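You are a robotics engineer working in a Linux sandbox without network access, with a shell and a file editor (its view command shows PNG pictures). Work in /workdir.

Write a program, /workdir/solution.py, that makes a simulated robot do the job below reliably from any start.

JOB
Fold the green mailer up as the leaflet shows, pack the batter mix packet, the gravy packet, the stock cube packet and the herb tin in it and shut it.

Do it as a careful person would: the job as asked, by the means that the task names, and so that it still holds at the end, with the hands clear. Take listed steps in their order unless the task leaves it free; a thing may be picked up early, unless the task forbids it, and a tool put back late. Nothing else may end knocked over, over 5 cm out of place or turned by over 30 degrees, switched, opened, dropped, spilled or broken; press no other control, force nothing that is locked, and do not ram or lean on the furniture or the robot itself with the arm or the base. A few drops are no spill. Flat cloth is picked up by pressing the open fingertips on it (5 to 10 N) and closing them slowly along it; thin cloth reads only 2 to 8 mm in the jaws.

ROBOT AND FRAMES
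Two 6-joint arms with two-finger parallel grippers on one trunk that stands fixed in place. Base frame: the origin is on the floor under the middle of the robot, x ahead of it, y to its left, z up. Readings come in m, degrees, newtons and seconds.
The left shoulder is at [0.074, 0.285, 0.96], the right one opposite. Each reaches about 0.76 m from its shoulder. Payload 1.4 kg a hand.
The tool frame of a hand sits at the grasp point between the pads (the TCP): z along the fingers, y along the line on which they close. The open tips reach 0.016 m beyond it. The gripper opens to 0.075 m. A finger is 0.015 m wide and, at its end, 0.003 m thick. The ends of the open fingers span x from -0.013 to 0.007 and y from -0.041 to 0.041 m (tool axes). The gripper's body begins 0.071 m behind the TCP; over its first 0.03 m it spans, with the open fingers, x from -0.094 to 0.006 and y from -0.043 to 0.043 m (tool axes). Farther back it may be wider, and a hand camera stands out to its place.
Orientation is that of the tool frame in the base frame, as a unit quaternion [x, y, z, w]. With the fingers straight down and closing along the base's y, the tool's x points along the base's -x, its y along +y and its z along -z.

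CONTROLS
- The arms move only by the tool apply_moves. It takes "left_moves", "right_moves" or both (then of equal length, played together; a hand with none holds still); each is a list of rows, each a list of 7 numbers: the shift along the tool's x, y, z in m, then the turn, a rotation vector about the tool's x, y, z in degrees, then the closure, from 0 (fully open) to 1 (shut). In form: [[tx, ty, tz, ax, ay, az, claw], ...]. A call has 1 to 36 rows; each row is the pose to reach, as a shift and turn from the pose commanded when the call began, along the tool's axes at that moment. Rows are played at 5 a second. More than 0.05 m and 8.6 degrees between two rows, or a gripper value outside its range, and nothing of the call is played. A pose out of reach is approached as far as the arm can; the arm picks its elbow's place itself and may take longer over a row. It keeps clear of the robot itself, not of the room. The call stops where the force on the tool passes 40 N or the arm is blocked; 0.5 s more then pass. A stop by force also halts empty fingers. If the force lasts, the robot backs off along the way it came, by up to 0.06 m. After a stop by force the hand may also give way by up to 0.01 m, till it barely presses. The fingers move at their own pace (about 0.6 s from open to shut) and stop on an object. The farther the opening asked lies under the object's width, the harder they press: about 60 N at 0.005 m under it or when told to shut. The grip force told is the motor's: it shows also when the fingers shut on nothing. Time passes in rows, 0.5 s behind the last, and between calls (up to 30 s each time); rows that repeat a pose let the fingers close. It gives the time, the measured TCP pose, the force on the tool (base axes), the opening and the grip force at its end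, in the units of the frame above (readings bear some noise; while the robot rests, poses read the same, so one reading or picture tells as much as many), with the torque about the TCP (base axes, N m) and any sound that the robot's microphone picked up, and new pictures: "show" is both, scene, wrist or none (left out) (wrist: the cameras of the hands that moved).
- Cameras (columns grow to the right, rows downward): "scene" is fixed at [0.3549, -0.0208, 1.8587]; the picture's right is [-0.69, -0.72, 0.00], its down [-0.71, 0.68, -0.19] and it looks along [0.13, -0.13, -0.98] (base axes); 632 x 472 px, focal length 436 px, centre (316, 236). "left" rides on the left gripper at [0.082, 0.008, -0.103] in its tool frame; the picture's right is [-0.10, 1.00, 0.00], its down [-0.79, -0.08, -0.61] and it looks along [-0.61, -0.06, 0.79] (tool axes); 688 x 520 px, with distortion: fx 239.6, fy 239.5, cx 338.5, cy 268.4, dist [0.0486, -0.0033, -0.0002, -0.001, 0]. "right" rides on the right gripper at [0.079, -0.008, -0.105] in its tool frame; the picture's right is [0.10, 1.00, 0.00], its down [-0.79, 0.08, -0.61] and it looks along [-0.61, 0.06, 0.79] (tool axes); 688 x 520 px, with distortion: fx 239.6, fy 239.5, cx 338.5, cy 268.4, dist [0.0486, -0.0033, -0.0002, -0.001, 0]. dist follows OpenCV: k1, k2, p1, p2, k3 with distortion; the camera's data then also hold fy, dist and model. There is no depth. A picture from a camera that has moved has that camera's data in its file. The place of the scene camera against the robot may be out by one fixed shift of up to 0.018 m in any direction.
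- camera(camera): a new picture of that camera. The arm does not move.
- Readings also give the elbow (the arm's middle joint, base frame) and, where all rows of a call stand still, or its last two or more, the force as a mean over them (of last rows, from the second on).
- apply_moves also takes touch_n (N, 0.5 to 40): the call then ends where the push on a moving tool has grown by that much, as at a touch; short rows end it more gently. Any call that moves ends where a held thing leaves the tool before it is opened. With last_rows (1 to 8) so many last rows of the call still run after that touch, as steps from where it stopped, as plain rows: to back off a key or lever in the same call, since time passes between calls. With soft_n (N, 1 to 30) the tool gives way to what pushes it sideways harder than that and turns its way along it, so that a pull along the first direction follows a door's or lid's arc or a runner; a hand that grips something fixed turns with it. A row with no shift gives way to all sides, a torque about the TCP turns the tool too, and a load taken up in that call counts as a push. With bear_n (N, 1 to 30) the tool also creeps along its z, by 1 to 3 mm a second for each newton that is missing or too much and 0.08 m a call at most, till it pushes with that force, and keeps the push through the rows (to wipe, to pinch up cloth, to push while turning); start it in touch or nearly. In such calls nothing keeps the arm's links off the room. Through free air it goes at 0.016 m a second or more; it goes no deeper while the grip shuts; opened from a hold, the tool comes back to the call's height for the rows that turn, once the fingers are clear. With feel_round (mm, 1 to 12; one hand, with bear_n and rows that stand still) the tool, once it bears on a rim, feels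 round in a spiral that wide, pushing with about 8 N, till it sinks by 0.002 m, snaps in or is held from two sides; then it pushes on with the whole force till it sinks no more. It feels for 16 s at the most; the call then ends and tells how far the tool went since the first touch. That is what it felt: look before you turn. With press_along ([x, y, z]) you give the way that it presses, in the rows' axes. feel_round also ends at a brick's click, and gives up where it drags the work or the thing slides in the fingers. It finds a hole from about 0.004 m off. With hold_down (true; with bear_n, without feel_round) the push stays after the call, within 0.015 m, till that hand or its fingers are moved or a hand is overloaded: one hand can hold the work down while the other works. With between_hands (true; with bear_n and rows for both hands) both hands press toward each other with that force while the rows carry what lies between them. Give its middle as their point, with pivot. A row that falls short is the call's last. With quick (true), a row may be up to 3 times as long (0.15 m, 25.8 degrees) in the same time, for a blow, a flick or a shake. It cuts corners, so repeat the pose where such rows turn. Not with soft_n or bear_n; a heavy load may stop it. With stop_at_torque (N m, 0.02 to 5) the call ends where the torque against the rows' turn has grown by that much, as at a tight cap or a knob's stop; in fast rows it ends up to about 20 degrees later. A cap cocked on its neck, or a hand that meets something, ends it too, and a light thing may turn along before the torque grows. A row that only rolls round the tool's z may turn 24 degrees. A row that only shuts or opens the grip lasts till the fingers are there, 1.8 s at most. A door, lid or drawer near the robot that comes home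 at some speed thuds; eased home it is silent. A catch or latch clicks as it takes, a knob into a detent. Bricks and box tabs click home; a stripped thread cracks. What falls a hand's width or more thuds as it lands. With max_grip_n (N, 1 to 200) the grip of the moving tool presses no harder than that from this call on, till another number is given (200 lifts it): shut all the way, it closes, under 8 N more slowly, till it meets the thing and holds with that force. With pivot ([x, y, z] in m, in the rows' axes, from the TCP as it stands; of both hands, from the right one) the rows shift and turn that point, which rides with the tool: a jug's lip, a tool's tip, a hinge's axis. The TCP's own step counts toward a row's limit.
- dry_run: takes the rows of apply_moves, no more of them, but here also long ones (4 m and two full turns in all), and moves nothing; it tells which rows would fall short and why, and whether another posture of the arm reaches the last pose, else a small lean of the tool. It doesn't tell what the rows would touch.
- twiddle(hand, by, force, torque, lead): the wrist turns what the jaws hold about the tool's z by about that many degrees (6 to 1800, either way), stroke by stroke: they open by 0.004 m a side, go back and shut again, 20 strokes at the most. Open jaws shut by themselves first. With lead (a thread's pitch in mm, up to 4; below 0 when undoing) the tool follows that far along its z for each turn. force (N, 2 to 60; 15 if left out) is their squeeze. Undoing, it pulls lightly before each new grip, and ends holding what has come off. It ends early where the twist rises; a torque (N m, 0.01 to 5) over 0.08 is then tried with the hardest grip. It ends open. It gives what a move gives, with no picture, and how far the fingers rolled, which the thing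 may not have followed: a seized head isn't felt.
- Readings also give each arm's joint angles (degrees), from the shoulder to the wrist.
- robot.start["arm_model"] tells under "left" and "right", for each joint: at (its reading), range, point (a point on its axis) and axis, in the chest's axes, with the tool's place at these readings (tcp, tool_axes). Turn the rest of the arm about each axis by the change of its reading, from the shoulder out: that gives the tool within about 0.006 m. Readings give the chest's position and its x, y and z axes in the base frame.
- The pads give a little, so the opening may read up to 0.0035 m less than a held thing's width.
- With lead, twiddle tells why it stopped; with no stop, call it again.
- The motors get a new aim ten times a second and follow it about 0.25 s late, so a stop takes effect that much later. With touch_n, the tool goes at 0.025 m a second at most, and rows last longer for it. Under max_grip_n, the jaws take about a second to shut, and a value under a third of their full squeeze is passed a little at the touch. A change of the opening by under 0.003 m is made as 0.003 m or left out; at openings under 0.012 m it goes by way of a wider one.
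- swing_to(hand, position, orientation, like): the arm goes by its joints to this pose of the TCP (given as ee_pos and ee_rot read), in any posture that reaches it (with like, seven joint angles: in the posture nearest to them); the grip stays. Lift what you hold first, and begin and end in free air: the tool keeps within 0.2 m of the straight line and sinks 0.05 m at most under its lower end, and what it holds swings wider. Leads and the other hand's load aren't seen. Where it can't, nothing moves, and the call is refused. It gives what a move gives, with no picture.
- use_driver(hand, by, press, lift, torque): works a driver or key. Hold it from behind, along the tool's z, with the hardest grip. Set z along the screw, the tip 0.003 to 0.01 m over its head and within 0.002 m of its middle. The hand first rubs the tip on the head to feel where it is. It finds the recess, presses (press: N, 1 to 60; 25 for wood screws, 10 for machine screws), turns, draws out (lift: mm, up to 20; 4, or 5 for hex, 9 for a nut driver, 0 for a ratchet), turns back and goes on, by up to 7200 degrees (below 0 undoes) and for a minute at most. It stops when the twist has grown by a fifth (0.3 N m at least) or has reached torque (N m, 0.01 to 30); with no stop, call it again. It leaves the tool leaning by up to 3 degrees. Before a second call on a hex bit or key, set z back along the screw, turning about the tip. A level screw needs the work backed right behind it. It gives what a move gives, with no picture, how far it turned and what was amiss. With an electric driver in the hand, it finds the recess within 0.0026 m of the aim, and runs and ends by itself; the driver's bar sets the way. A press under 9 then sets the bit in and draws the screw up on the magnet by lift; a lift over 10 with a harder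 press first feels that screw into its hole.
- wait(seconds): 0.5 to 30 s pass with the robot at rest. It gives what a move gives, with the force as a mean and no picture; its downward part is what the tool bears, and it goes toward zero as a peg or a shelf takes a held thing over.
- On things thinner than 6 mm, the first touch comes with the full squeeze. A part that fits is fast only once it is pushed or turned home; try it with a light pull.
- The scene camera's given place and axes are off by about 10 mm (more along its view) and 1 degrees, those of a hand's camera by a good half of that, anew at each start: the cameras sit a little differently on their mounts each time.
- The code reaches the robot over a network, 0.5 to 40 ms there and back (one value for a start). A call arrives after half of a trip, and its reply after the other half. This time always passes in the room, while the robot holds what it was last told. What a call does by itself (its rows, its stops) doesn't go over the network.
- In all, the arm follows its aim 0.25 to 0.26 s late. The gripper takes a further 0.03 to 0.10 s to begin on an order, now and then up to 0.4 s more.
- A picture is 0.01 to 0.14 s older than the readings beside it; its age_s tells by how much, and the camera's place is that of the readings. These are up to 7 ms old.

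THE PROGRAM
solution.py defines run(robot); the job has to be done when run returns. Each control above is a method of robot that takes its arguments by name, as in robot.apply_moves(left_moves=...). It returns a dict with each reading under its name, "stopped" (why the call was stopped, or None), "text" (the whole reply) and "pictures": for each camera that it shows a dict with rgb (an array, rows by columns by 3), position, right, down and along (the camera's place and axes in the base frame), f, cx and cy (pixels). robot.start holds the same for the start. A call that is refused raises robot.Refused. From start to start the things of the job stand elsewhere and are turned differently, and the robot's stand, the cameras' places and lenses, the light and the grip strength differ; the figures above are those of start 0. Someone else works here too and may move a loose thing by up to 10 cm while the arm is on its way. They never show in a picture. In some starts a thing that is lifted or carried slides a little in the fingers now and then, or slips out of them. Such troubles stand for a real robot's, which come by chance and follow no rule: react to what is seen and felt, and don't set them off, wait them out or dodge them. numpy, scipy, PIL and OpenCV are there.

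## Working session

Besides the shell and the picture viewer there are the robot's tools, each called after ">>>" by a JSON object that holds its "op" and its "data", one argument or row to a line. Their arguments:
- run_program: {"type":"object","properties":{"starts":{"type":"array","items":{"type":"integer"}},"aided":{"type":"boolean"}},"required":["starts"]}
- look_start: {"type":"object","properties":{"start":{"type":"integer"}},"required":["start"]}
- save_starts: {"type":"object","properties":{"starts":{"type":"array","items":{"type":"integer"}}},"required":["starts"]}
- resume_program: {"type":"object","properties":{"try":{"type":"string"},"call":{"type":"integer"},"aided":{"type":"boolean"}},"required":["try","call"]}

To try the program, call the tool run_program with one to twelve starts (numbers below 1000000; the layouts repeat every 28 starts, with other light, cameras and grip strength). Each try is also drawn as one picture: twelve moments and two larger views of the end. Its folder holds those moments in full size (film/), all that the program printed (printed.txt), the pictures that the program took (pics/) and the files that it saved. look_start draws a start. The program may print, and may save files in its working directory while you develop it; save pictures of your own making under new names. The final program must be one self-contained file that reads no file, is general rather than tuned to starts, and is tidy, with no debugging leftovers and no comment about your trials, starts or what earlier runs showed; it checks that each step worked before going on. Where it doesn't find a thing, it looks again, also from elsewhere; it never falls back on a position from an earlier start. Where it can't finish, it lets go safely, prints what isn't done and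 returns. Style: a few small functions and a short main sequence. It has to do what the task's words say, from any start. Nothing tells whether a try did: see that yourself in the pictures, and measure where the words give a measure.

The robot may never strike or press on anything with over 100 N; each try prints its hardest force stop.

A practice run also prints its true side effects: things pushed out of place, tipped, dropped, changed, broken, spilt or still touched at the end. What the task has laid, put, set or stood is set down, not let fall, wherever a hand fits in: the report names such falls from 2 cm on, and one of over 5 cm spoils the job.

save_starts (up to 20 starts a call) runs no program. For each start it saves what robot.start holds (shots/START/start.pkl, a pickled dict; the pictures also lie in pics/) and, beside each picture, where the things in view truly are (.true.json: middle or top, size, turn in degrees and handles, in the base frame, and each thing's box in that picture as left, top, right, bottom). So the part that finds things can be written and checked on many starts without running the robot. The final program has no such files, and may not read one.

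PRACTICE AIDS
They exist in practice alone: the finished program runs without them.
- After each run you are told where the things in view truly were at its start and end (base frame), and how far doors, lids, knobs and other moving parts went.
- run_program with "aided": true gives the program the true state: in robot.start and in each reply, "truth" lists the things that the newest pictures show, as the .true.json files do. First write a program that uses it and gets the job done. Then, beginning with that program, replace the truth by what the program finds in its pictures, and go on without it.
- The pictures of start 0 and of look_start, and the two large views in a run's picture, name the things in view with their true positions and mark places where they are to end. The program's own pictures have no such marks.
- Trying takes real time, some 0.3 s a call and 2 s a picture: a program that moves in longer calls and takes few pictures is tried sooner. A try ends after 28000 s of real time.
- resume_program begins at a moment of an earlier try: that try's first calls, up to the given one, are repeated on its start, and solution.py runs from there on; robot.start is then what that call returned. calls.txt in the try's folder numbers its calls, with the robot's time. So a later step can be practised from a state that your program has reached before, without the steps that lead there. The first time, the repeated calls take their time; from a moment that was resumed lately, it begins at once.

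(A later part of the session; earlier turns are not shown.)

```bash
cd /workdir; ls -R runs/004_start10 | head -40; cat runs/004_start10/calls.txt; cut -c1-700 runs/004_start10/printed.txt | head -40
```

```text
runs/004_start10:
calls.txt
film
film.png
pics
printed.txt
solution.py

runs/004_start10/film:
00_0s.png
01_0s.png
02_0s.png
03_0s.png
04_0s.png
05_0s.png
06_4s.png
07_4s.png
08_4s.png
09_4s.png
10_4s.png
11_4s.png

runs/004_start10/pics:
000_left.json
000_left.png
000_right.json
000_right.png
000_scene.json
000_scene.png
005_left.json
005_left.png
1 1.0 s apply_moves
2 1.0 s dry_run
3 2.1 s swing_to
4 3.6 s wait
5 3.6 s camera
/workdir/runs/004_start10 ['.link', 'solution.py', 'printed.txt', 'pics'] solution.py
['Refused', 'start']
dict_keys(['stopped', 'text', 'clock', 'left_ee_pos', 'left_ee_rot', 'left_contact_force', 'left_ft_torque', 'left_finger_gap', 'left_gripper_force', 'left_joint angles', 'left_elbow', 'right_ee_pos', 'right_ee_rot', 'right_contact_force', 'right_ft_torque', 'right_finger_gap', 'right_gripper_force', 'right_joint angles', 'right_elbow', 'chest position', 'chest axes', 'truth', 'pictures', 'arm_model'])
[{'name': 'green mailer', 'centre': [0.368, 0.188, 0.741], 'size': [0.216, 0.133, 0.003], 'yaw': -89.0, 'tilt': 0, 'foot_top_z': [0.74, 0.743]}, {'name': 'batter mix packet', 'centre': [0.471, -0.13, 0.755], 'size': [0.085, 0.048, 0.022], 'yaw': 115.0, 'tilt': 0, 'foot_top_z': [0.744, 0.766]}, {'name': 'green mailer inside', 'top': [0.372, 0.188, 0.743], 'size': [0.172, 0.106], 'yaw': -89.0}, {'name': 'gravy packet', 'centre': [0.539, -0.101, 0.754], 'size': [0.075, 0.042, 0.021], 'yaw': 110.0, 'tilt': 0, 'foot_top_z': [0.744, 0.765]}, {'name': 'stock cube packet', 'centre': [0.608, -0.073, 0.753], 'size': [0.07, 0.034, 0.019], 'yaw':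 114.0, 'tilt': 0, 'foot_top_z': [0.744, 0.763]}, {'name':
dict_keys(['stopped', 'text', 'clock', 'left_ee_pos', 'left_ee_rot', 'left_contact_force', 'left_ft_torque', 'left_finger_gap', 'left_gripper_force', 'left_joint angles', 'left_elbow', 'right_ee_pos', 'right_ee_rot', 'right_contact_force', 'right_ft_torque', 'right_finger_gap', 'right_gripper_force', 'right_joint angles', 'right_elbow', "left joints allow a turn about the tool's z of", 'chest position', 'chest axes', 'truth', 'pictures'])
clock: 1.0
left_ee_pos: [0.3361, 0.2113, 0.9805]
left_ee_rot: [0.005, 1.0, -0.003, 0.001]
left_contact_force: [1.0, 0.7, -0.6]
left_ft_torque: [-0.02, -0.02, 0.02]
left_finger_gap: 0.0749
left_gripper_force: 0.0
left_joint angles: [15.4, 13.0, 0.0, 90.0, 76.9, 89.7, 14.9]
left_elbow: [0.136, 0.279, 1.217]
right_ee_pos: [0.3068, -0.1252, 0.9708]
right_ee_rot: [-0.008, 1.0, 0.004, -0.003]
right_contact_force: [0.2, -0.8, -0.3]
right_ft_torque: [-0.01, 0.0, 0.03]
right_finger_gap: 0.0749
right_gripper_force: 0.0
right_joint angles: [30.8, 14.7, 0.0, 90.0, 75.2, 89.4, 29.9]
right_elbow: [0.135, -0.2549, 1.2151]
left joints allow a turn about the tool's z of: [140.0, -100.0]
chest position: [-0.0001, -0.0, 0.96]
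chest axes: [[1.0, 0.0, 0.0], [0.0, 1.0, 0.0], [0.0, 0.0, 1.0]]
[{'name': 'green mailer', 'centre': [0.368, 0.188, 0.741], 'size': [0.216, 0.133, 0.003], 'yaw': -89.0, 'tilt': 0, 'foot_top_z': [0.74, 0.743]}, {'name': 'batter mix packet', 'centre': [0.471, -0.13, 0.755], 'size': [0.085, 0.048, 0.022], 'yaw': 115.0, 'tilt': 0, 'foot_top_z': [0.744, 0.766]}, {'name': 'green mailer inside', 'top': [0.372, 0.188, 0.743], 'size': [0.172, 0.106], 'yaw': -89.0}, {'name': 'gravy packet', 'centre': [0.539, -0.101, 0.754], 'size': [0.075, 0.042, 0.021], 'yaw': 110.0, 'tilt': 0, 'foot_top_z': [0.744, 0.765]}, {'name': 'stock cube packet', 'centre': [0.608, -0.073, 0.753], 'size': [0.07, 0.034, 0.019], 'yaw': 114.0, 'tilt': 0, 'foot_top_z': [0.744, 0.763]}, {'name':
{'stopped': None, 'text': 'left hand would fall short: row 2 (row 2: joint 4 at its end (1 is at the shoulder); short by 0.41 m and 0.0 degrees; no clear posture reaches the last pose from here)', 'left hand would fall short': 'row 2 (row 2: joint 4 at its end (1 is at the shoulder); short by 0.41 m and 0.0 degrees; no clear posture reaches the last pose from here)', 'truth': [{'name': 'green mailer', 'centre': [0.368, 0.188, 0.741], 'size': [0.216, 0.133, 0.003], 'yaw': -89.0, 'tilt': 0, 'foot_top_z': [0.74, 0.743]}, {'name': 'batter mix packet', 'centre': [0.471, -0.13, 0.755], 'size': [0.085, 0.048, 0.022], 'yaw': 115.0, 'tilt': 0, 'foot_top_z': [0.744, 0.766]}, {'name': 'green mailer ins
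clock: 2.1
left_ee_pos: [0.4489, 0.1975, 0.9477]
left_ee_rot: [-0.005, 1.0, -0.003, 0.003]
left_contact_force: [-2.8, 1.0, -1.5]
left_ft_torque: [0.0, 0.0, 0.01]
left_finger_gap: 0.0749
left_gripper_force: 0.1
left_joint angles: [13.2, 40.8, 0.0, 56.4, 82.4, 89.8, 13.8]
left_elbow: [0.248, 0.256, 1.1601]
right_ee_pos: [0.3068, -0.1253, 0.9708]
right_ee_rot: [-0.008, 1.0, 0.004, -0.003]
right_contact_force: [-0.1, 0.6, 0.2]
right_ft_torque: [0.01, 0.01, -0.01]
```

```bash
mkdir -p /workdir/dev; cd /workdir/dev; cat > kin.py <<'E'
import numpy as np
from scipy.spatial.transform import Rotation as Rot
np.set_printoptions(precision=4,suppress=True,linewidth=200)
def rv(v): return Rot.from_rotvec(np.radians(v)).as_matrix()
def rx(a): return rv([a,0,0])
def ry(a): return rv([0,a,0])
def rz(a): return rv([0,0,a])
DOWN=np.diag([-1.,1,-1])
LO=np.array([-148,-88,2,-88,2,-118.]); HI=np.array([173,118,175,88,178,118.])
Q0=np.array([0,0,90,90,90,0.])
def chain(hand):
    s=1 if hand=='left' else -1
    P=np.array([[.06,.3*s,-.0409],[.08,.3*s,0],[.08,.3*s,.264],[.325,.3*s,.324],[.3645,.3*s,.25],[.325,.3*s,.2147]])+[0,0,.96]
    A=np.array([[0,0,-s],[0,1,0],[0,1,0],[0,1,0],[s,0,0],[0,0,s]],float)
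    return P,A,np.array([.281,.3*s,.0837+.96])
def rod(a,t):
    K=np.array([[0,-a[2],a[1]],[a[2],0,-a[0]],[-a[1],a[0],0]]); return np.eye(3)+np.sin(t)*K+(1-np.cos(t))*K@K
def fk(hand,q,full=False):
    P,A,tcp=chain(hand); R=np.eye(3); t=np.zeros(3); ps=[];ax=[]
    for i in range(6):
        ps.append(R@P[i]+t); ax.append(R@A[i])
        Ri=rod(A[i],np.radians(q[i]-Q0[i])); t=t+R@(P[i]-Ri@P[i]); R=R@Ri
    p=R@tcp+t
    if full: return p,R@DOWN,np.array(ps),np.array(ax)
    return p,R@DOWN
def jac(hand,q):
    p,R,ps,ax=fk(hand,q,True)
    return np.r_[np.cross(ax,p-ps).T,ax.T]
def ik(hand,p,R,q=None):
    s=1 if hand=='left' else -1
    if q is None:
        az=np.degrees(np.arctan2(p[1]-.3*s,p[0]-.06)); q=np.array([-s*az,40,90,40,90,0.])
    q=np.array(q,float)
    for it in range(60):
        pp,RR,ps,ax=fk(hand,q,True)
        e=np.r_[p-pp,0.2*Rot.from_matrix(R@RR.T).as_rotvec()]
        if np.linalg.norm(e)<1e-5: break
        J=np.r_[np.cross(ax,pp-ps).T,0.2*ax.T]
        d=np.degrees(J.T@np.linalg.solve(J@J.T+1e-4*np.eye(6),e)); d*=min(1,20/np.abs(d).max())
        q=np.clip(q+d,LO,HI)
    return q,np.linalg.norm(e)
def q6(r,h): return np.delete(np.array(r[h+'_joint angles']),2)
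E
cat > lib.py <<'E'
import numpy as np, pickle, os
from PIL import Image
from kin import *
SHORT={'front wall':'F','back wall':'B','lid':'Lid','tuck flap':'Tuck','left lid wing':'LW','right lid wing':'RW',
 'left front ear':'LFe','right front ear':'RFe','left back ear':'LBe','right back ear':'RBe','left outer wall':'LO','right outer wall':'RO',
 'left wall top':'LT','right wall top':'RT','left inner wall':'LI','right inner wall':'RI'}
LOG=open('log.txt','a')
def log(*a): print(*a,file=LOG,flush=True)
class Bot:
    def __init__(s,robot,state=None):
        s.robot=robot; s.r=robot.start; s.n=0
        s.cmd={h:s.pose(h) for h in('left','right')}
        s.claw={h:1-min(1,s.r[h+'_finger_gap']/0.075) for h in('left','right')}
        s.truth={}; s.upd(robot.start)
        if state: s.cmd,s.claw=pickle.load(open(state,'rb'))
    def upd(s,r):
        if 'clock' in r: s.r=r
        s.now={t['name'].replace('green mailer ',''):t for t in r.get('truth',[])}
        s.truth.update(s.now)
    def count(s):
        s.n+=1; os.makedirs('st',exist_ok=True); pickle.dump((s.cmd,s.claw),open(f'st/{s.n}.pkl','wb'))
    def pose(s,h): return np.array(s.r[h+'_ee_pos']),Rot.from_quat(s.r[h+'_ee_rot']).as_matrix()
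    def angles(s): return ' '.join(f"{v}={s.now[k]['now']:.0f}" for k,v in SHORT.items() if k in s.now and abs(s.now[k]['now'])>0.4)
    def frame(s):
        m=s.truth['green mailer']; return np.array([m['centre'][0],m['centre'][1],0.74]),rz(m['yaw'])
    def report(s,tag,hands):
        o,M=s.frame() if 'green mailer' in s.truth else (np.zeros(3),np.eye(3))
        t=f"#{s.n} {tag} t={s.r['clock']:.0f}"
        for h in hands:
            p,R=s.pose(h); e=M.T@(p-s.cmd[h][0])*1000
            t+=f" | {h[0]} m{np.round(M.T@(p-o)*1000).astype(int).tolist()} e{np.round(e).astype(int).tolist()} F{np.round(M.T@s.r[h+'_contact_force']).astype(int).tolist()} g{s.r[h+'_finger_gap']*1000:.0f}"
        m=s.truth.get('green mailer')
        if m: t+=f" | M{m['centre']} {m['yaw']:.0f} {m['tilt']}"
        log(t,'|',s.angles(),('STOP '+str(s.r['stopped'])) if s.r['stopped'] else '',[f'{k}:{v}' for k,v in s.r.items() if 'sound' in k or 'heard' in k] or '')
    def play(s,paths,tag='',**kw):
        "paths: hand -> list of (p,R,claw), all equally long"
        n=len(next(iter(paths.values()))); show=kw.pop('show',None)
        for a in range(0,n,36):
            args={}
            for h,P in paths.items():
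                p0,R0=s.cmd[h]
                args[h+'_moves']=[[*map(float,R0.T@(p-p0)),*map(float,Rot.from_matrix(R0.T@R).as_rotvec(degrees=True)),float(c)] for p,R,c in P[a:a+36]]
            if show and a+36>=n: args['show']=show
            r=s.robot.apply_moves(**args,**kw); s.upd(r)
            for h,P in paths.items():
                p,R,c=P[a:a+36][-1]; s.cmd[h]=(p,R); s.claw[h]=c
                if r['stopped']: s.cmd[h]=s.pose(h)
            s.count(); s.report(tag,paths)
            if r['stopped']: break
        return r
    def go(s,tag='',step=0.03,turn=7,hold=0,left=None,right=None,**kw):
        "left/right: list of waypoints (p,R,claw), None keeps; lists equally long"
        W={h:w if isinstance(w,list) else [w] for h,w in(('left',left),('right',right)) if w is not None}
        cur={h:(*s.cmd[h],s.claw[h]) for h in W}; paths={h:[] for h in W}
        for i in range(max(len(w) for w in W.values())):
            tg={h:tuple(c if v is None else v for v,c in zip(w[min(i,len(w)-1)],cur[h])) for h,w in W.items()}
            d={h:Rot.from_matrix(cur[h][1].T@tg[h][1]).as_rotvec(degrees=True) for h in W}
            n=int(np.ceil(max([1]+[max(np.linalg.norm(np.array(tg[h][0])-cur[h][0])/step,np.linalg.norm(d[h])/turn) for h in W])-1e-6))
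            for h in W:
                for k in range(1,n+1):
                    f=k/n; paths[h].append((cur[h][0]+f*(np.array(tg[h][0])-cur[h][0]),cur[h][1]@rv(f*d[h]),cur[h][2]+f*(tg[h][2]-cur[h][2])))
                cur[h]=paths[h][-1]
        for h in W: paths[h]+=[paths[h][-1]]*hold
        return s.play(paths,tag,**kw)
    def swing(s,h,p,R,tag='swing',**kw):
        r=s.robot.swing_to(hand=h,position=list(map(float,p)),orientation=list(map(float,Rot.from_matrix(R).as_quat())),**kw); s.upd(r)
        s.cmd[h]=(np.array(p,float),R); s.count(); s.report(tag,[h]); return r
    def wait(s,t,tag='wait'):
        r=s.robot.wait(seconds=t); s.upd(r); s.count(); s.report(tag,['left','right']); return r
    def pic(s,c,name=None):
        r=s.robot.camera(camera=c); s.upd(r); s.count(); p=r['pictures'][c]
        log(f'#{s.n} pic {c} {name or ""} |',s.angles())
        if name: pickle.dump((p,s.r,s.now),open(name+'.pkl','wb')); Image.fromarray(p['rgb']).save(name+'.png')
        return p
E
cd ..; cat > solution.py <<'E'
import sys; sys.path.insert(0,'/workdir/dev')
from lib import *
def run(robot):
    b=Bot(robot)
    b.swing('left',[0.62,0.27,1.03],ry(-35)@DOWN); b.pic('left','leaf1')
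    b.swing('left',[0.70,0.27,1.0],ry(-45)@DOWN); b.pic('left','leaf2')
    # look at the left gripper with the right camera
    b.swing('left',[0.42,0.06,0.88],rz(0)@DOWN)
    b.swing('right',[0.40,-0.07,1.0],rz(90)@ry(-25)@DOWN); b.pic('right','g1')
    b.go(left=(None,None,1),hold=4); b.pic('right','g2')
    b.swing('left',[0.42,0.06,0.88],rz(-90)@DOWN); b.pic('right','g3')
    b.go(left=(None,None,0),hold=4); b.pic('right','g4')
    b.swing('left',[0.42,0.06,0.88],rz(60)@DOWN); b.pic('right','g5')
E
cd dev; python3 -c "
from kin import *
print(fk('left',[15.5,12.9,97.4,69.9,89.7,14.9]))
print(ik('left',np.array([0.62,0.27,1.03]),ry(-35)@DOWN),ik('left',np.array([0.70,0.27,1.0]),ry(-45)@DOWN))
print(ik('right',np.array([0.40,-0.07,1.0]),rz(90)@ry(-25)@DOWN))
for a in (0,-90,60): print(ik('left',np.array([0.42,0.06,0.88]),rz(a)@DOWN))
"
```

```text
(array([0.3325, 0.2118, 0.9485]), array([[-0.9999,  0.0105, -0.0048],
       [ 0.0105,  0.9999, -0.0041],
       [ 0.0047, -0.0042, -1.    ]]))
(array([ 3.4288, 60.7866,  4.6044, 78.863 , 91.9632,  2.7902]), np.float64(0.01014822069793362)) (array([ 3.1004, 65.3648, 10.    , 58.1349, 92.179 ,  2.1488]), np.float64(0.01953778006707338))
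(array([ 30.415 ,  24.2161,  70.291 ,  72.2084,  68.6258, -57.067 ]), np.float64(7.026205996030485e-06))
(array([30.7128, 48.6128, 58.3848, 73.0017, 90.    , 30.7129]), np.float64(3.0394484477336772e-06))
(array([ 38.2693,  45.283 ,  64.2683,  70.4507,  89.9994, -51.7303]), np.float64(8.86539025693451e-06))
(array([27.8573, 38.4478, 75.9262, 65.6275, 90.    , 87.8569]), np.float64(6.165924780159508e-06))
```

>>> {"op": "run_program", "data": {
  "starts": [10],
  "aided": true
}}

```text
start 10: the program crashed; ended at 0 s after 1 calls; force stops 0; side effects: none; picture: runs/005_start10/film.png
truly, at the start (base frame, m): green mailer middle [0.368, 0.188, 0.741], turned -89.0 degrees; batter mix packet middle [0.471, -0.13, 0.755], turned 115.0 degrees; green mailer inside top [0.372, 0.188, 0.743], turned -89.0 degrees; gravy packet middle [0.539, -0.101, 0.754], turned 110.0 degrees; stock cube packet middle [0.608, -0.073, 0.753], turned 114.0 degrees; herb tin middle [0.676, -0.045, 0.754], turned 109.0 degrees; green mailer front wall middle [0.269, 0.186, 0.741], turned to 0.0 degrees (shut 90.0, open 0.0); green mailer left outer wall middle [0.366, 0.329, 0.741], turned to 0.0 degrees (shut 90.0, open 0.0); green mailer left front ear middle [0.268, 0.321, 0.741], turned to -0.0 degrees (shut 90.0, open 0.0); green mailer back wall middle [0.467, 0.19, 0.741], turned to -0.0 degrees (shut 90.0, open 0.0); green mailer right inner wall middle [0.372, -0.024, 0.741], turned to 0.0 degrees (shut 90.0, open 0.0); green mailer left wall top middle [0.365, 0.365, 0.741], turned to 0.0 degrees (shut 90.0, open 0.0); green mailer right outer wall middle [0.371, 0.047, 0.741], turned to 0.0 degrees (shut 90.0, open 0.0); green mailer right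 front ear middle [0.273, 0.051, 0.741], turned to -0.0 degrees (shut 90.0, open 0.0); green mailer left back ear middle [0.463, 0.324, 0.741], turned to 0.0 degrees (shut 90.0, open 0.0); green mailer right wall top middle [0.371, 0.011, 0.741], turned to 0.0 degrees (shut 90.0, open 0.0)
truly, at the end (base frame, m): green mailer middle [0.368, 0.188, 0.741], turned -89.0 degrees; batter mix packet middle [0.471, -0.13, 0.755], turned 115.0 degrees; green mailer inside top [0.372, 0.188, 0.743], turned -89.0 degrees; gravy packet middle [0.539, -0.101, 0.754], turned 110.0 degrees; stock cube packet middle [0.608, -0.073, 0.753], turned 114.0 degrees; herb tin middle [0.676, -0.045, 0.754], turned 109.0 degrees; green mailer front wall middle [0.269, 0.186, 0.741], turned to 0.0 degrees (shut 90.0, open 0.0); green mailer left outer wall middle [0.366, 0.329, 0.741], turned to 0.0 degrees (shut 90.0, open 0.0); green mailer left front ear middle [0.268, 0.321, 0.741], turned to -0.0 degrees (shut 90.0, open 0.0); green mailer back wall middle [0.467, 0.19, 0.741], turned to -0.0 degrees (shut 90.0, open 0.0); green mailer right inner wall middle [0.372, -0.024, 0.741], turned to 0.0 degrees (shut 90.0, open 0.0); green mailer left wall top middle [0.365, 0.365, 0.741], turned to 0.0 degrees (shut 90.0, open 0.0); green mailer right outer wall middle [0.371, 0.047, 0.741], turned to 0.0 degrees (shut 90.0, open 0.0); green mailer right front ear middle [0.273, 0.051, 0.741], turned to -0.0 degrees (shut 90.0, open 0.0); green mailer left back ear middle [0.463, 0.324, 0.741], turned to 0.0 degrees (shut 90.0, open 0.0); green mailer right wall top middle [0.371, 0.011, 0.741], turned to 0.0 degrees (shut 90.0, open 0.0)
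truly, parts that move: green mailer front wall turns from 90 (shut) to 0 (open) degrees: 0 at the start, 0 to 0 on the way, 0 at the end; green mailer left outer wall turns from 90 (shut) to 0 (open) degrees: 0 at the start, 0 to 0 on the way, 0 at the end; green mailer left front ear turns from 90 (shut) to 0 (open) degrees: -0 at the start, -0 to -0 on the way, -0 at the end; green mailer back wall turns from 90 (shut) to 0 (open) degrees: -0 at the start, -0 to -0 on the way, -0 at the end; green mailer right inner wall turns from 90 (shut) to 0 (open) degrees: 0 at the start, 0 to 0 on the way, 0 at the end; green mailer left wall top turns from 90 (shut) to 0 (open) degrees: 0 at the start, 0 to 0 on the way, 0 at the end; green mailer right outer wall turns from 90 (shut) to 0 (open) degrees: 0 at the start, 0 to 0 on the way, 0 at the end; green mailer right front ear turns from 90 (shut) to 0 (open) degrees: -0 at the start, -0 to -0 on the way, -0 at the end
Traceback (most recent call last):
  File "solution.py", line 5, in run
    b.swing('left',[0.62,0.27,1.03],ry(-35)@DOWN); b.pic('left','leaf1')
    ~~~~~~~^^^^^^^^^^^^^^^^^^^^^^^^^^^^^^^^^^^^^^
  File "/workdir/dev/lib.py", line 66, in swing
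    r=s.robot.swing_to(hand=h,position=list(map(float,p)),orientation=list(map(float,Rot.from_matrix(R).as_quat())),**kw); s.upd(r)
Refused: it found no way there; nothing moved
```

```bash
cd /workdir; cat > dev/mock.py <<'E'
"""offline kinematic check of solution.py: python3 dev/mock.py START"""
import sys,os,pickle,json,runpy,numpy as np
sys.path.insert(0,'/workdir/dev')
from kin import *
class Mock:
    class Refused(Exception): pass
    def __init__(s,st):
        s.start=pickle.load(open(f'/workdir/shots/{st}/start.pkl','rb'))
        s.truth=json.load(open(f'/workdir/shots/{st}/pics/000_scene.true.json'))['things']; s.start['truth']=s.truth
        s.q={h:q6(s.start,h) for h in('left','right')}; s.P={h:fk(h,s.q[h]) for h in s.q}; s.c={h:0 for h in s.q}; s.t=0; s.n=0
    def reply(s):
        r=dict(s.start); r['clock']=s.t
        for h in s.q:
            p,R=fk(h,s.q[h]); r[h+'_ee_pos']=list(p); r[h+'_ee_rot']=list(Rot.from_matrix(R).as_quat()); r[h+'_joint angles']=list(np.insert(s.q[h],2,0)); r[h+'_finger_gap']=0.075*(1-s.c[h])
        return r
    def apply_moves(s,**kw):
        s.n+=1
        for h in s.q:
            rows=kw.get(h+'_moves')
            if rows is None: continue
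            assert 1<=len(rows)<=36
            p0,R0=s.P[h]; worst=0
            for row in rows:
                p,R=p0+R0@np.array(row[:3]),R0@rv(row[3:6])
                if np.linalg.norm(p-s.P[h][0])>0.05*(3 if kw.get('quick') else 1) or Rot.from_matrix(R.T@s.P[h][1]).magnitude()>np.radians(8.6*(3 if kw.get('quick') else 1)): print('ROW TOO LONG',s.n,h)
                assert 0<=row[6]<=1
                s.q[h],e=ik(h,p,R,s.q[h]); s.P[h]=(p,R); s.c[h]=row[6]
                if e>worst: worst=e; wq=s.q[h]
            if worst>0.001: print('short',s.n,h,round(worst,4),wq.round())
        s.t+=0.5+0.2*len(rows or kw.get('left_moves')); return s.reply()
    def swing_to(s,hand,position,orientation,like=None):
        s.n+=1; s.P[hand]=(np.array(position),Rot.from_quat(orientation).as_matrix()); s.q[hand],e=ik(hand,*s.P[hand],None if like is None else np.delete(like,2))
        if e>0.001: print('swing short',s.n,hand,round(e,4),s.q[hand].round())
        return s.reply()
    def wait(s,seconds): s.n+=1; return s.reply()
    def camera(s,camera): s.n+=1; return {'pictures':{camera:s.start['pictures'][camera]},'truth':s.truth}
os.makedirs('/tmp/mock',exist_ok=True); os.chdir('/tmp/mock')
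if os.path.exists('log.txt'): os.remove('log.txt')
m=Mock(int(sys.argv[1])); runpy.run_path('/workdir/solution.py')['run'](m); print('mock done',m.n,'calls',round(m.t),'s')
E
sed -i 's/\[0.62,0.27,1.03\]/[0.57,0.27,1.0]/; s/\[0.70,0.27,1.0\]/[0.66,0.22,0.97]/' solution.py; python3 dev/mock.py 10
```

```text
mock done 15 calls 3 s
```

>>> {"op": "run_program", "data": {
  "starts": [10],
  "aided": true
}}

```text
start 10: the program crashed; ended at 7 s after 10 calls; force stops 0; side effects: none; picture: runs/006_start10/film.png
truly, at the start (base frame, m): green mailer middle [0.368, 0.188, 0.741], turned -89.0 degrees; batter mix packet middle [0.471, -0.13, 0.755], turned 115.0 degrees; green mailer inside top [0.372, 0.188, 0.743], turned -89.0 degrees; gravy packet middle [0.539, -0.101, 0.754], turned 110.0 degrees; stock cube packet middle [0.608, -0.073, 0.753], turned 114.0 degrees; herb tin middle [0.676, -0.045, 0.754], turned 109.0 degrees; green mailer front wall middle [0.269, 0.186, 0.741], turned to 0.0 degrees (shut 90.0, open 0.0); green mailer left outer wall middle [0.366, 0.329, 0.741], turned to 0.0 degrees (shut 90.0, open 0.0); green mailer left front ear middle [0.268, 0.321, 0.741], turned to -0.0 degrees (shut 90.0, open 0.0); green mailer back wall middle [0.467, 0.19, 0.741], turned to -0.0 degrees (shut 90.0, open 0.0); green mailer right inner wall middle [0.372, -0.024, 0.741], turned to 0.0 degrees (shut 90.0, open 0.0); green mailer left wall top middle [0.365, 0.365, 0.741], turned to 0.0 degrees (shut 90.0, open 0.0); green mailer right outer wall middle [0.371, 0.047, 0.741], turned to 0.0 degrees (shut 90.0, open 0.0); green mailer right front ear middle [0.273, 0.051, 0.741], turned to -0.0 degrees (shut 90.0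, open 0.0); green mailer left back ear middle [0.463, 0.324, 0.741], turned to 0.0 degrees (shut 90.0, open 0.0); green mailer right wall top middle [0.371, 0.011, 0.741], turned to 0.0 degrees (shut 90.0, open 0.0)
truly, at the end (base frame, m): green mailer middle [0.368, 0.188, 0.741], turned -89.0 degrees; batter mix packet middle [0.471, -0.13, 0.755], turned 115.0 degrees; green mailer inside top [0.372, 0.188, 0.743], turned -89.0 degrees; gravy packet middle [0.539, -0.101, 0.754], turned 110.0 degrees; stock cube packet middle [0.608, -0.073, 0.753], turned 114.0 degrees; herb tin middle [0.676, -0.045, 0.754], turned 109.0 degrees; green mailer right back ear middle [0.468, 0.055, 0.741], turned to 0.0 degrees (shut 90.0, open 0.0); green mailer right outer wall middle [0.371, 0.047, 0.741], turned to 0.0 degrees (shut 90.0, open 0.0); green mailer right wall top middle [0.371, 0.011, 0.741], turned to 0.0 degrees (shut 90.0, open 0.0); green mailer right inner wall middle [0.372, -0.024, 0.741], turned to 0.0 degrees (shut 90.0, open 0.0); green mailer right lid wing middle [0.568, 0.07, 0.741], turned to 0.0 degrees (shut 90.0, open 0.0); green mailer back wall middle [0.467, 0.19, 0.741], turned to -0.0 degrees (shut 90.0, open 0.0); green mailer right front ear middle [0.273, 0.051, 0.741], turned to -0.0 degrees (shut 90.0, open 0.0); green mailer lid middle [0.565, 0.191, 0.741], turned to 0.0 degrees (shut 90.0, open 0.0); small steel tray middle [0.571, -0.088, 0.746], turned 112.0 degrees; green mailer front wall middle [0.269, 0.186, 0.741], turned to 0.0 degrees (shut 90.0, open 0.0)
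truly, parts that move: green mailer front wall turns from 90 (shut) to 0 (open) degrees: 0 at the start, 0 to 0 on the way, 0 at the end; green mailer left outer wall turns from 90 (shut) to 0 (open) degrees: 0 at the start, 0 to 0 on the way, 0 at the end; green mailer left front ear turns from 90 (shut) to 0 (open) degrees: -0 at the start, -0 to -0 on the way, -0 at the end; green mailer back wall turns from 90 (shut) to 0 (open) degrees: -0 at the start, -0 to -0 on the way, -0 at the end; green mailer right inner wall turns from 90 (shut) to 0 (open) degrees: 0 at the start, 0 to 0 on the way, 0 at the end; green mailer left wall top turns from 90 (shut) to 0 (open) degrees: 0 at the start, 0 to 0 on the way, 0 at the end; green mailer right outer wall turns from 90 (shut) to 0 (open) degrees: 0 at the start, 0 to 0 on the way, 0 at the end; green mailer right front ear turns from 90 (shut) to 0 (open) degrees: -0 at the start, -0 to -0 on the way, -0 at the end
Traceback (most recent call last):
  File "solution.py", line 11, in run
    b.swing('left',[0.42,0.06,0.88],rz(-90)@DOWN); b.pic('right','g3')
    ~~~~~~~^^^^^^^^^^^^^^^^^^^^^^^^^^^^^^^^^^^^^^
  File "/workdir/dev/lib.py", line 66, in swing
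    r=s.robot.swing_to(hand=h,position=list(map(float,p)),orientation=list(map(float,Rot.from_matrix(R).as_quat())),**kw); s.upd(r)
Refused: it found no way there; nothing moved
```

```bash
cd /workdir; cat > dev/mont.py <<'E'
import sys
from PIL import Image
out,cols,sc=sys.argv[1],int(sys.argv[2]),float(sys.argv[3]); ims=[]
for f in sys.argv[4:]:
    crop=None; rot=False
    if f.endswith('^'): rot=True; f=f[:-1]
    if '@' in f: f,c=f.split('@'); crop=tuple(map(int,c.split(',')))
    im=Image.open(f).convert('RGB')
    if crop: im=im.crop(crop)
    if rot: im=im.rotate(180)
    ims.append(im.resize((int(im.width*sc),int(im.height*sc)),Image.LANCZOS))
w,h=max(i.width for i in ims),max(i.height for i in ims)
W=Image.new('RGB',(w*cols,h*((len(ims)+cols-1)//cols)))
for k,i in enumerate(ims): W.paste(i,(w*(k%cols),h*(k//cols)))
W.save('/workdir/view/'+out+'.png')
E
cd runs/006_start10; python3 ../../dev/mont.py a 2 1.2 leaf1.png^ leaf2.png^ g1.png^ g2.png^; cat log.txt; python3 ../../dev/mont.py b 1 1 film/11*
```

```text
#1 swing t=1 | l m[-77, 194, 263] e[1, -9, 3] F[-1, -1, 0] g75 | M[0.368, 0.188, 0.741] -89 0 |   
#2 pic left leaf1 | 
#3 swing t=2 | l m[-26, 279, 220] e[1, -13, -10] F[0, -3, -2] g75 | M[0.368, 0.188, 0.741] -89 0 |   
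#4 pic left leaf2 | 
#5 swing t=4 | l m[149, 55, 144] e[20, 5, 4] F[1, -1, 0] g75 | M[0.368, 0.188, 0.741] -89 0 |   
#6 swing t=5 | r m[265, 18, 261] e[6, -9, 1] F[1, -2, -1] g75 | M[0.368, 0.188, 0.741] -89 0 |   
#7 pic right g1 | 
#8  t=7 | l m[132, 54, 145] e[3, 4, 5] F[1, 2, 0] g0 | M[0.368, 0.188, 0.741] -89 0 |   
#9 pic right g2 | 
```

View /workdir/view/a.png

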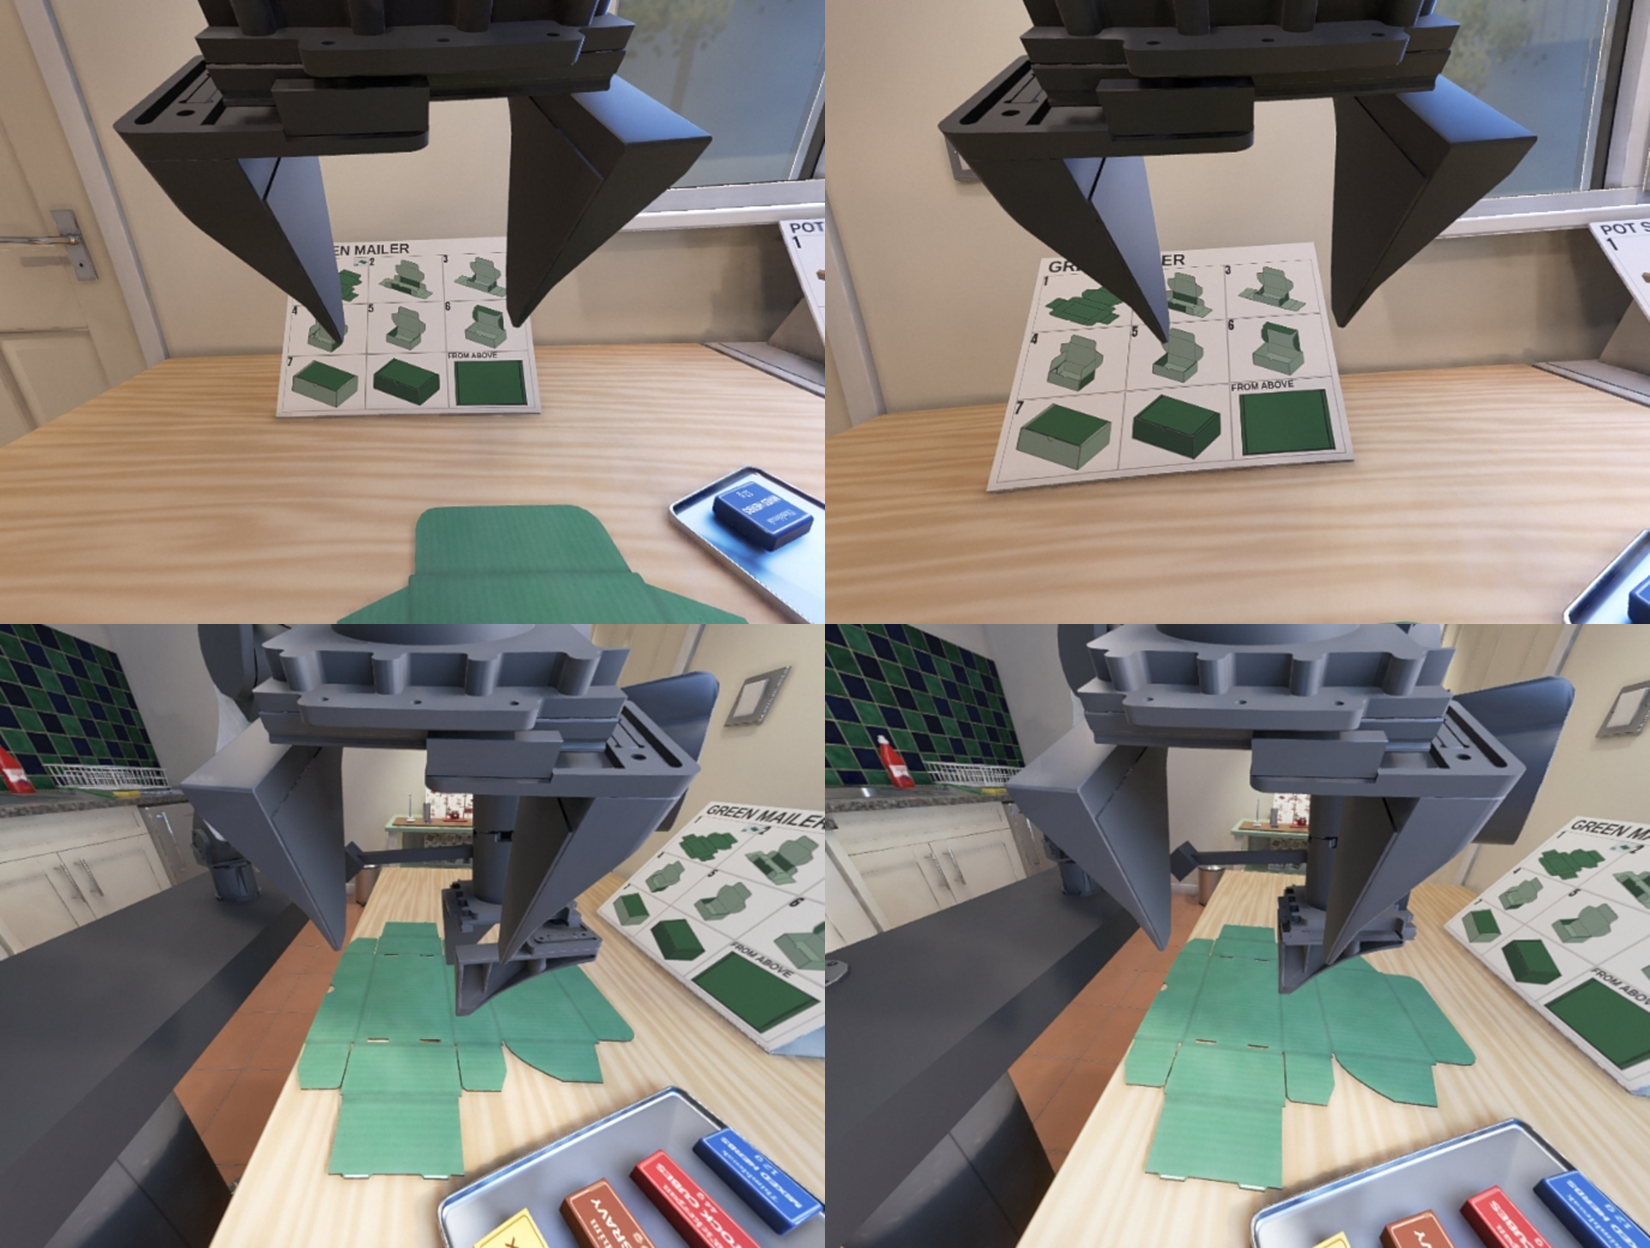

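View /workdir/view/b.png

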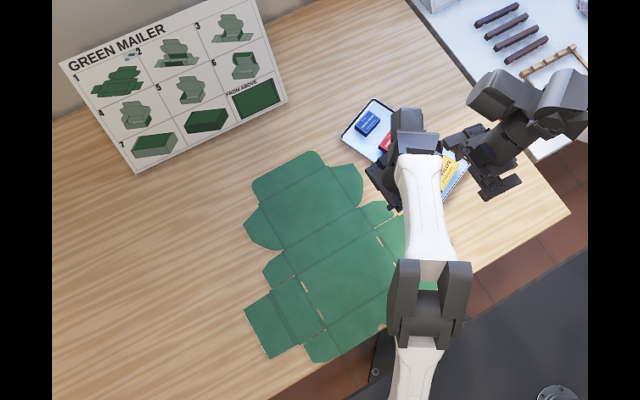

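```bash
cd /workdir; cat > solution.py <<'E'
import sys; sys.path.insert(0,'/workdir/dev')
from lib import *
def run(robot):
    b=Bot(robot); o,M=b.frame()
    W=lambda x,y,z:o+M@np.array([x,y,z])/1000
    def tool(roll,az,tilt):
        "roll: heading of the hypotenuse side (deg, mailer frame, 90=+Y); lean: tip points toward az by tilt"
        return M@rv(np.cross([0,0,-1],[np.cos(np.radians(az)),np.sin(np.radians(az)),0])*tilt)@rz(roll)@DOWN
    def tip(P,R,y=0): return P-R@np.array([-0.003,y,0.016])
    Rr=tool(120,170,30); Rl=tool(180,90,30)
    b.swing('left',tip(W(-50,-150,120),Rl),Rl)
    b.swing('right',tip(W(70,0,120),Rr),Rr)
    b.go(left=(tip(W(-50,-150,30),Rl),Rl,1),right=(tip(W(70,0,20),Rr),Rr,1),hold=3)
    for z in (10,5,0,-5,-10,-15):
        b.go(f'z{z}',right=(tip(W(70,0,z),Rr),Rr,1),hold=3)
    for z in (15,10,5,0,-5):
        b.go(f'z{z}',left=(tip(W(-50,-150,z),Rl),Rl,1),hold=3)
    b.pic('left','a'); b.pic('scene','s0')
    for y in (-140,-130,-125,-120):
        b.go(f'y{y}',left=(tip(W(-50,y,-3),Rl),Rl,1),hold=3)
    for a in (10,20,30,45,60,75,90):
        b.go(f'a{a}',step=0.005,left=(tip(W(-50,-66-52*np.cos(np.radians(a)),52*np.sin(np.radians(a))),Rl),Rl,1),hold=2)
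    b.pic('scene','s1')
    b.go('back',left=(tip(W(-50,-130,60),Rl),Rl,1),step=0.01,hold=2)
    b.wait(2); b.wait(10); b.wait(30)
    b.pic('scene','s2')
E
python3 dev/mock.py 21
```

```text
mock done 33 calls 34 s
```

>>> {"op": "run_program", "data": {
  "starts": [21],
  "aided": true
}}

```text
start 21: the program ran to its end; ended at 81 s after 33 calls; force stops 0; side effects: kit box is still touched; picture: runs/007_start21/film.png
truly, at the start (base frame, m): green mailer middle [0.414, 0.092, 0.741], turned -101.0 degrees; batter mix packet middle [0.533, -0.244, 0.755], turned -33.0 degrees; green mailer inside top [0.418, 0.091, 0.743], turned -101.0 degrees; gravy packet middle [0.489, -0.304, 0.754], turned -38.0 degrees; stock cube packet middle [0.445, -0.363, 0.753], turned -34.0 degrees; herb tin middle [0.401, -0.423, 0.754], turned -39.0 degrees; green mailer right front ear middle [0.291, -0.021, 0.741], turned to -0.0 degrees (shut 90.0, open 0.0); green mailer front wall middle [0.317, 0.112, 0.741], turned to 0.0 degrees (shut 90.0, open 0.0); green mailer right outer wall middle [0.386, -0.046, 0.741], turned to 0.0 degrees (shut 90.0, open 0.0); green mailer right wall top middle [0.378, -0.081, 0.741], turned to 0.0 degrees (shut 90.0, open 0.0); green mailer right inner wall middle [0.371, -0.116, 0.741], turned to 0.0 degrees (shut 90.0, open 0.0); green mailer right back ear middle [0.483, -0.06, 0.741], turned to 0.0 degrees (shut 90.0, open 0.0); small steel tray middle [0.469, -0.331, 0.746], turned -36.0 degrees; green mailer left front ear middle [0.345, 0.243, 0.741], turned to -0.0 degrees (shut 90.0, open 0.0); green mailer back wall middle [0.511, 0.072, 0.741], turned to -0.0 degrees (shut 90.0, open 0.0);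 green mailer left outer wall middle [0.442, 0.23, 0.741], turned to 0.0 degrees (shut 90.0, open 0.0)
truly, at the end (base frame, m): green mailer middle [0.415, 0.094, 0.741], turned -102.0 degrees; batter mix packet middle [0.533, -0.244, 0.755], turned -33.0 degrees; green mailer inside top [0.419, 0.093, 0.743], turned -102.0 degrees; gravy packet middle [0.489, -0.304, 0.754], turned -38.0 degrees; stock cube packet middle [0.445, -0.363, 0.753], turned -34.0 degrees; herb tin middle [0.401, -0.423, 0.754], turned -39.0 degrees; green mailer right outer wall middle [0.386, -0.044, 0.742], turned to 0.0 degrees (shut 90.0, open 0.0); green mailer right wall top middle [0.379, -0.079, 0.742], turned to -0.0 degrees (shut 90.0, open 0.0); green mailer front wall middle [0.318, 0.114, 0.742], turned to 0.0 degrees (shut 90.0, open 0.0); green mailer right back ear middle [0.483, -0.058, 0.742], turned to 0.0 degrees (shut 90.0, open 0.0); green mailer right front ear middle [0.292, -0.019, 0.742], turned to 0.0 degrees (shut 90.0, open 0.0); green mailer back wall middle [0.512, 0.074, 0.741], turned to 0.0 degrees (shut 90.0, open 0.0); green mailer right inner wall middle [0.372, -0.114, 0.742], turned to -0.0 degrees (shut 90.0, open 0.0); green mailer left front ear middle [0.346, 0.246, 0.742], turned to 0.0 degrees (shut 90.0, open 0.0); green mailer left outer wall middle [0.443, 0.232, 0.741], turned to -0.0 degrees (shut 90.0, open 0.0); green mailer right lid wing middle [0.584, -0.065, 0.742], turned to 0.0 degrees (shut 90.0, open 0.0)
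truly, parts that move: green mailer right front ear turns from 90 (shut) to 0 (open) degrees: -0 at the start, -0 to -0 on the way, 0 at the end; green mailer front wall turns from 90 (shut) to 0 (open) degrees: 0 at the start, 0 to 0 on the way, 0 at the end; green mailer right outer wall turns from 90 (shut) to 0 (open) degrees: 0 at the start, 0 to 0 on the way, 0 at the end; green mailer right wall top turns from 90 (shut) to 0 (open) degrees: 0 at the start, 0 to 0 on the way, -0 at the end; green mailer right inner wall turns from 90 (shut) to 0 (open) degrees: 0 at the start, 0 to 0 on the way, -0 at the end; green mailer right back ear turns from 90 (shut) to 0 (open) degrees: 0 at the start, 0 to 0 on the way, 0 at the end; green mailer left front ear turns from 90 (shut) to 0 (open) degrees: -0 at the start, -0 to -0 on the way, 0 at the end; green mailer back wall turns from 90 (shut) to 0 (open) degrees: -0 at the start, -0 to -0 on the way, 0 at the end
```

```bash
cd /workdir/runs/007_start21; cut -c1-170 log.txt; python3 ../../dev/mont.py a 2 1 a.png^ s0.png
```

```text
#1 swing t=2 | l m[-44, -167, 131] e[3, -9, -3] F[1, 0, 2] g75 | M[0.414, 0.092, 0.741] -101 0 |   
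#2 swing t=3 | r m[96, -21, 122] e[17, -17, -11] F[1, -1, 0] g75 | M[0.414, 0.092, 0.741] -101 0 |   
#3  t=5 | l m[-45, -157, 43] e[2, 1, -1] F[0, 0, 1] g0 | r m[76, 0, 43] e[-3, 4, 10] F[0, 1, 0] g0 | M[0.414, 0.092, 0.741] -101 0 |   
#4 z10 t=6 | r m[76, 0, 35] e[-3, 4, 12] F[0, 0, 1] g0 | M[0.414, 0.092, 0.741] -101 0 |   
#5 z5 t=7 | r m[75, 1, 30] e[-4, 5, 12] F[-1, 0, 0] g0 | M[0.414, 0.092, 0.741] -101 0 |   
#6 z0 t=8 | r m[75, 1, 27] e[-4, 5, 14] F[0, 0, 1] g0 | M[0.414, 0.092, 0.741] -101 0 |   
#7 z-5 t=10 | r m[74, 1, 26] e[-5, 4, 18] F[2, 0, 4] g0 | M[0.414, 0.092, 0.741] -101 0 |   
#8 z-10 t=11 | r m[74, 2, 25] e[-5, 4, 23] F[3, -1, 7] g0 | M[0.414, 0.092, 0.741] -102 0 |   
#9 z-15 t=12 | r m[74, 1, 25] e[-6, 4, 27] F[4, -1, 9] g0 | M[0.414, 0.093, 0.741] -102 0 |   
#10 z15 t=14 | l m[-41, -159, 27] e[2, -1, -2] F[-1, 0, 0] g0 | M[0.414, 0.093, 0.741] -102 0 |   
#11 z10 t=15 | l m[-41, -158, 24] e[2, 1, 0] F[0, 1, 1] g0 | M[0.414, 0.093, 0.741] -102 0 |   
#12 z5 t=16 | l m[-41, -157, 19] e[3, 1, 1] F[0, 0, 2] g0 | M[0.414, 0.093, 0.741] -102 0 |   
#13 z0 t=18 | l m[-40, -156, 15] e[3, 2, 2] F[1, 0, 1] g0 | M[0.414, 0.093, 0.741] -102 0 |   
#14 z-5 t=19 | l m[-40, -156, 11] e[3, 3, 2] F[1, 0, 1] g0 | M[0.414, 0.093, 0.741] -102 0 |   
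#15 pic left a | 
#16 pic scene s0 | 
#17 y-140 t=21 | l m[-44, -151, 10] e[0, -3, -1] F[1, -1, -1] g0 | M[0.414, 0.093, 0.741] -102 0 |   
#18 y-130 t=22 | l m[-43, -137, 13] e[0, 2, 2] F[2, 0, 0] g0 | M[0.414, 0.093, 0.741] -102 0 |   
#19 y-125 t=23 | l m[-43, -133, 13] e[1, 0, 2] F[0, -1, 1] g0 | M[0.414, 0.093, 0.741] -102 0 |   
#20 y-120 t=25 | l m[-43, -127, 14] e[1, 2, 4] F[1, 0, 2] g0 | M[0.414, 0.093, 0.741] -102 0 |   
#21 a10 t=26 | l m[-45, -131, 19] e[-1, -5, -3] F[1, 1, 0] g0 | M[0.414, 0.093, 0.741] -102 0 |   
#22 a20 t=28 | l m[-45, -130, 27] e[-1, -6, -5] F[1, 0, -3] g0 | M[0.414, 0.093, 0.741] -102 0 |   
#23 a30 t=29 | l m[-44, -125, 34] e[0, -6, -5] F[0, 0, -2] g0 | M[0.414, 0.093, 0.741] -102 0 |   
#24 a45 t=30 | l m[-45, -116, 45] e[-1, -5, -5] F[1, 0, -2] g0 | M[0.414, 0.093, 0.741] -102 0 |   
#25 a60 t=32 | l m[-46, -106, 53] e[-1, -6, -6] F[1, 0, -2] g0 | M[0.414, 0.093, 0.741] -102 0 |   
#26 a75 t=33 | l m[-44, -92, 61] e[1, -4, -3] F[1, -1, -1] g0 | M[0.414, 0.093, 0.741] -102 0 |   
#27 a90 t=35 | l m[-44, -76, 67] e[1, -1, 1] F[0, -1, 1] g0 | M[0.414, 0.093, 0.741] -102 0 |   
#28 pic scene s1 | 
#29 back t=37 | l m[-41, -133, 77] e[2, 7, 3] F[0, 1, 0] g0 | M[0.415, 0.093, 0.741] -102 0 |   
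#30 wait t=40 | l m[-41, -133, 77] e[2, 6, 3] F[0, 1, 0] g0 | r m[73, 1, 25] e[-7, 4, 27] F[4, -2, 9] g0 | M[0.415, 0.093, 0.741] -102 0 |   
#31 wait t=50 | l m[-41, -133, 77] e[2, 6, 3] F[0, 2, -1] g0 | r m[74, 1, 25] e[-7, 4, 27] F[3, -1, 10] g0 | M[0.415, 0.094, 0.741] -102 0 |   
#32 wait t=81 | l m[-41, -133, 77] e[2, 6, 3] F[0, 1, -1] g0 | r m[74, 2, 25] e[-7, 5, 27] F[5, -1, 8] g0 | M[0.415, 0.094, 0.741] -102 0 |   
#33 pic scene s2 | 
```

View /workdir/view/a.png

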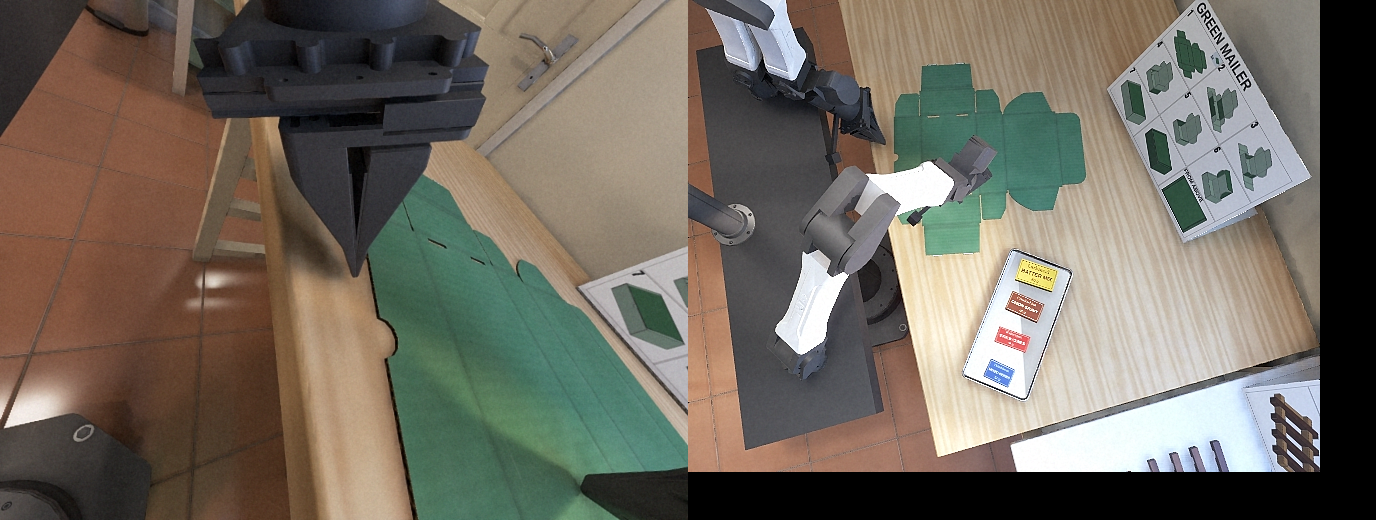

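```bash
cd /workdir; cat >> dev/lib.py <<'E'
def toolR(M,roll,az,tilt):
    "roll: heading of the hypotenuse side (deg, mailer frame, 90=+Y); lean: tip points toward az by tilt"
    return M@rv(np.cross([0,0,-1],[np.cos(np.radians(az)),np.sin(np.radians(az)),0])*tilt)@rz(roll)@DOWN
def tip(P,R,y=0): return P-R@np.array([-0.003,y,0.016])
E
cat > solution.py <<'E'
import sys; sys.path.insert(0,'/workdir/dev')
from lib import *
def run(robot):
    b=Bot(robot); o,M=b.frame()
    W=lambda x,y,z:o+M@np.array([x,y,z])/1000
    rng=np.random.default_rng(1)
    park={'left':[0.25,0.5,1.0],'right':[0.25,-0.5,1.0]}
    b.go(right=(park['right'],DOWN,0))
    for h,s in (('left',-1),('right',1)):
        k=0
        while k<22:
            P=W(s*rng.uniform(-60,180),rng.uniform(-80,150),rng.uniform(40,190))
            R=toolR(M,90+s*rng.uniform(-40,110),90+s*rng.uniform(-20,110),rng.uniform(0,40))
            q,e=ik(h,P,R)
            if e>1e-4 or np.min(np.r_[q-LO,HI-q])<8 or q[2]<25: continue
            cam=P+R@[0.082,0,-0.103]; d=R@[-0.35,0,0.93]; hit=M.T@(cam+d*(0.74-cam[2])/d[2]-o)
            if abs(hit[0])>0.12 or not -0.06<hit[1]<0.2 or cam[0]<0.22: continue
            b.go(**{h:[(P,R,[0,1,0.5][k%3])]},hold=3); b.pic(h,f'c_{h}_{k}'); k+=1
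        b.go(**{h:[(b.cmd[h][0]+[0,0,0.05],None,0),(park[h],DOWN,0)]})
    b.pic('scene','s')
E
python3 dev/mock.py 21
```

```text
mock done 92 calls 155 s
```

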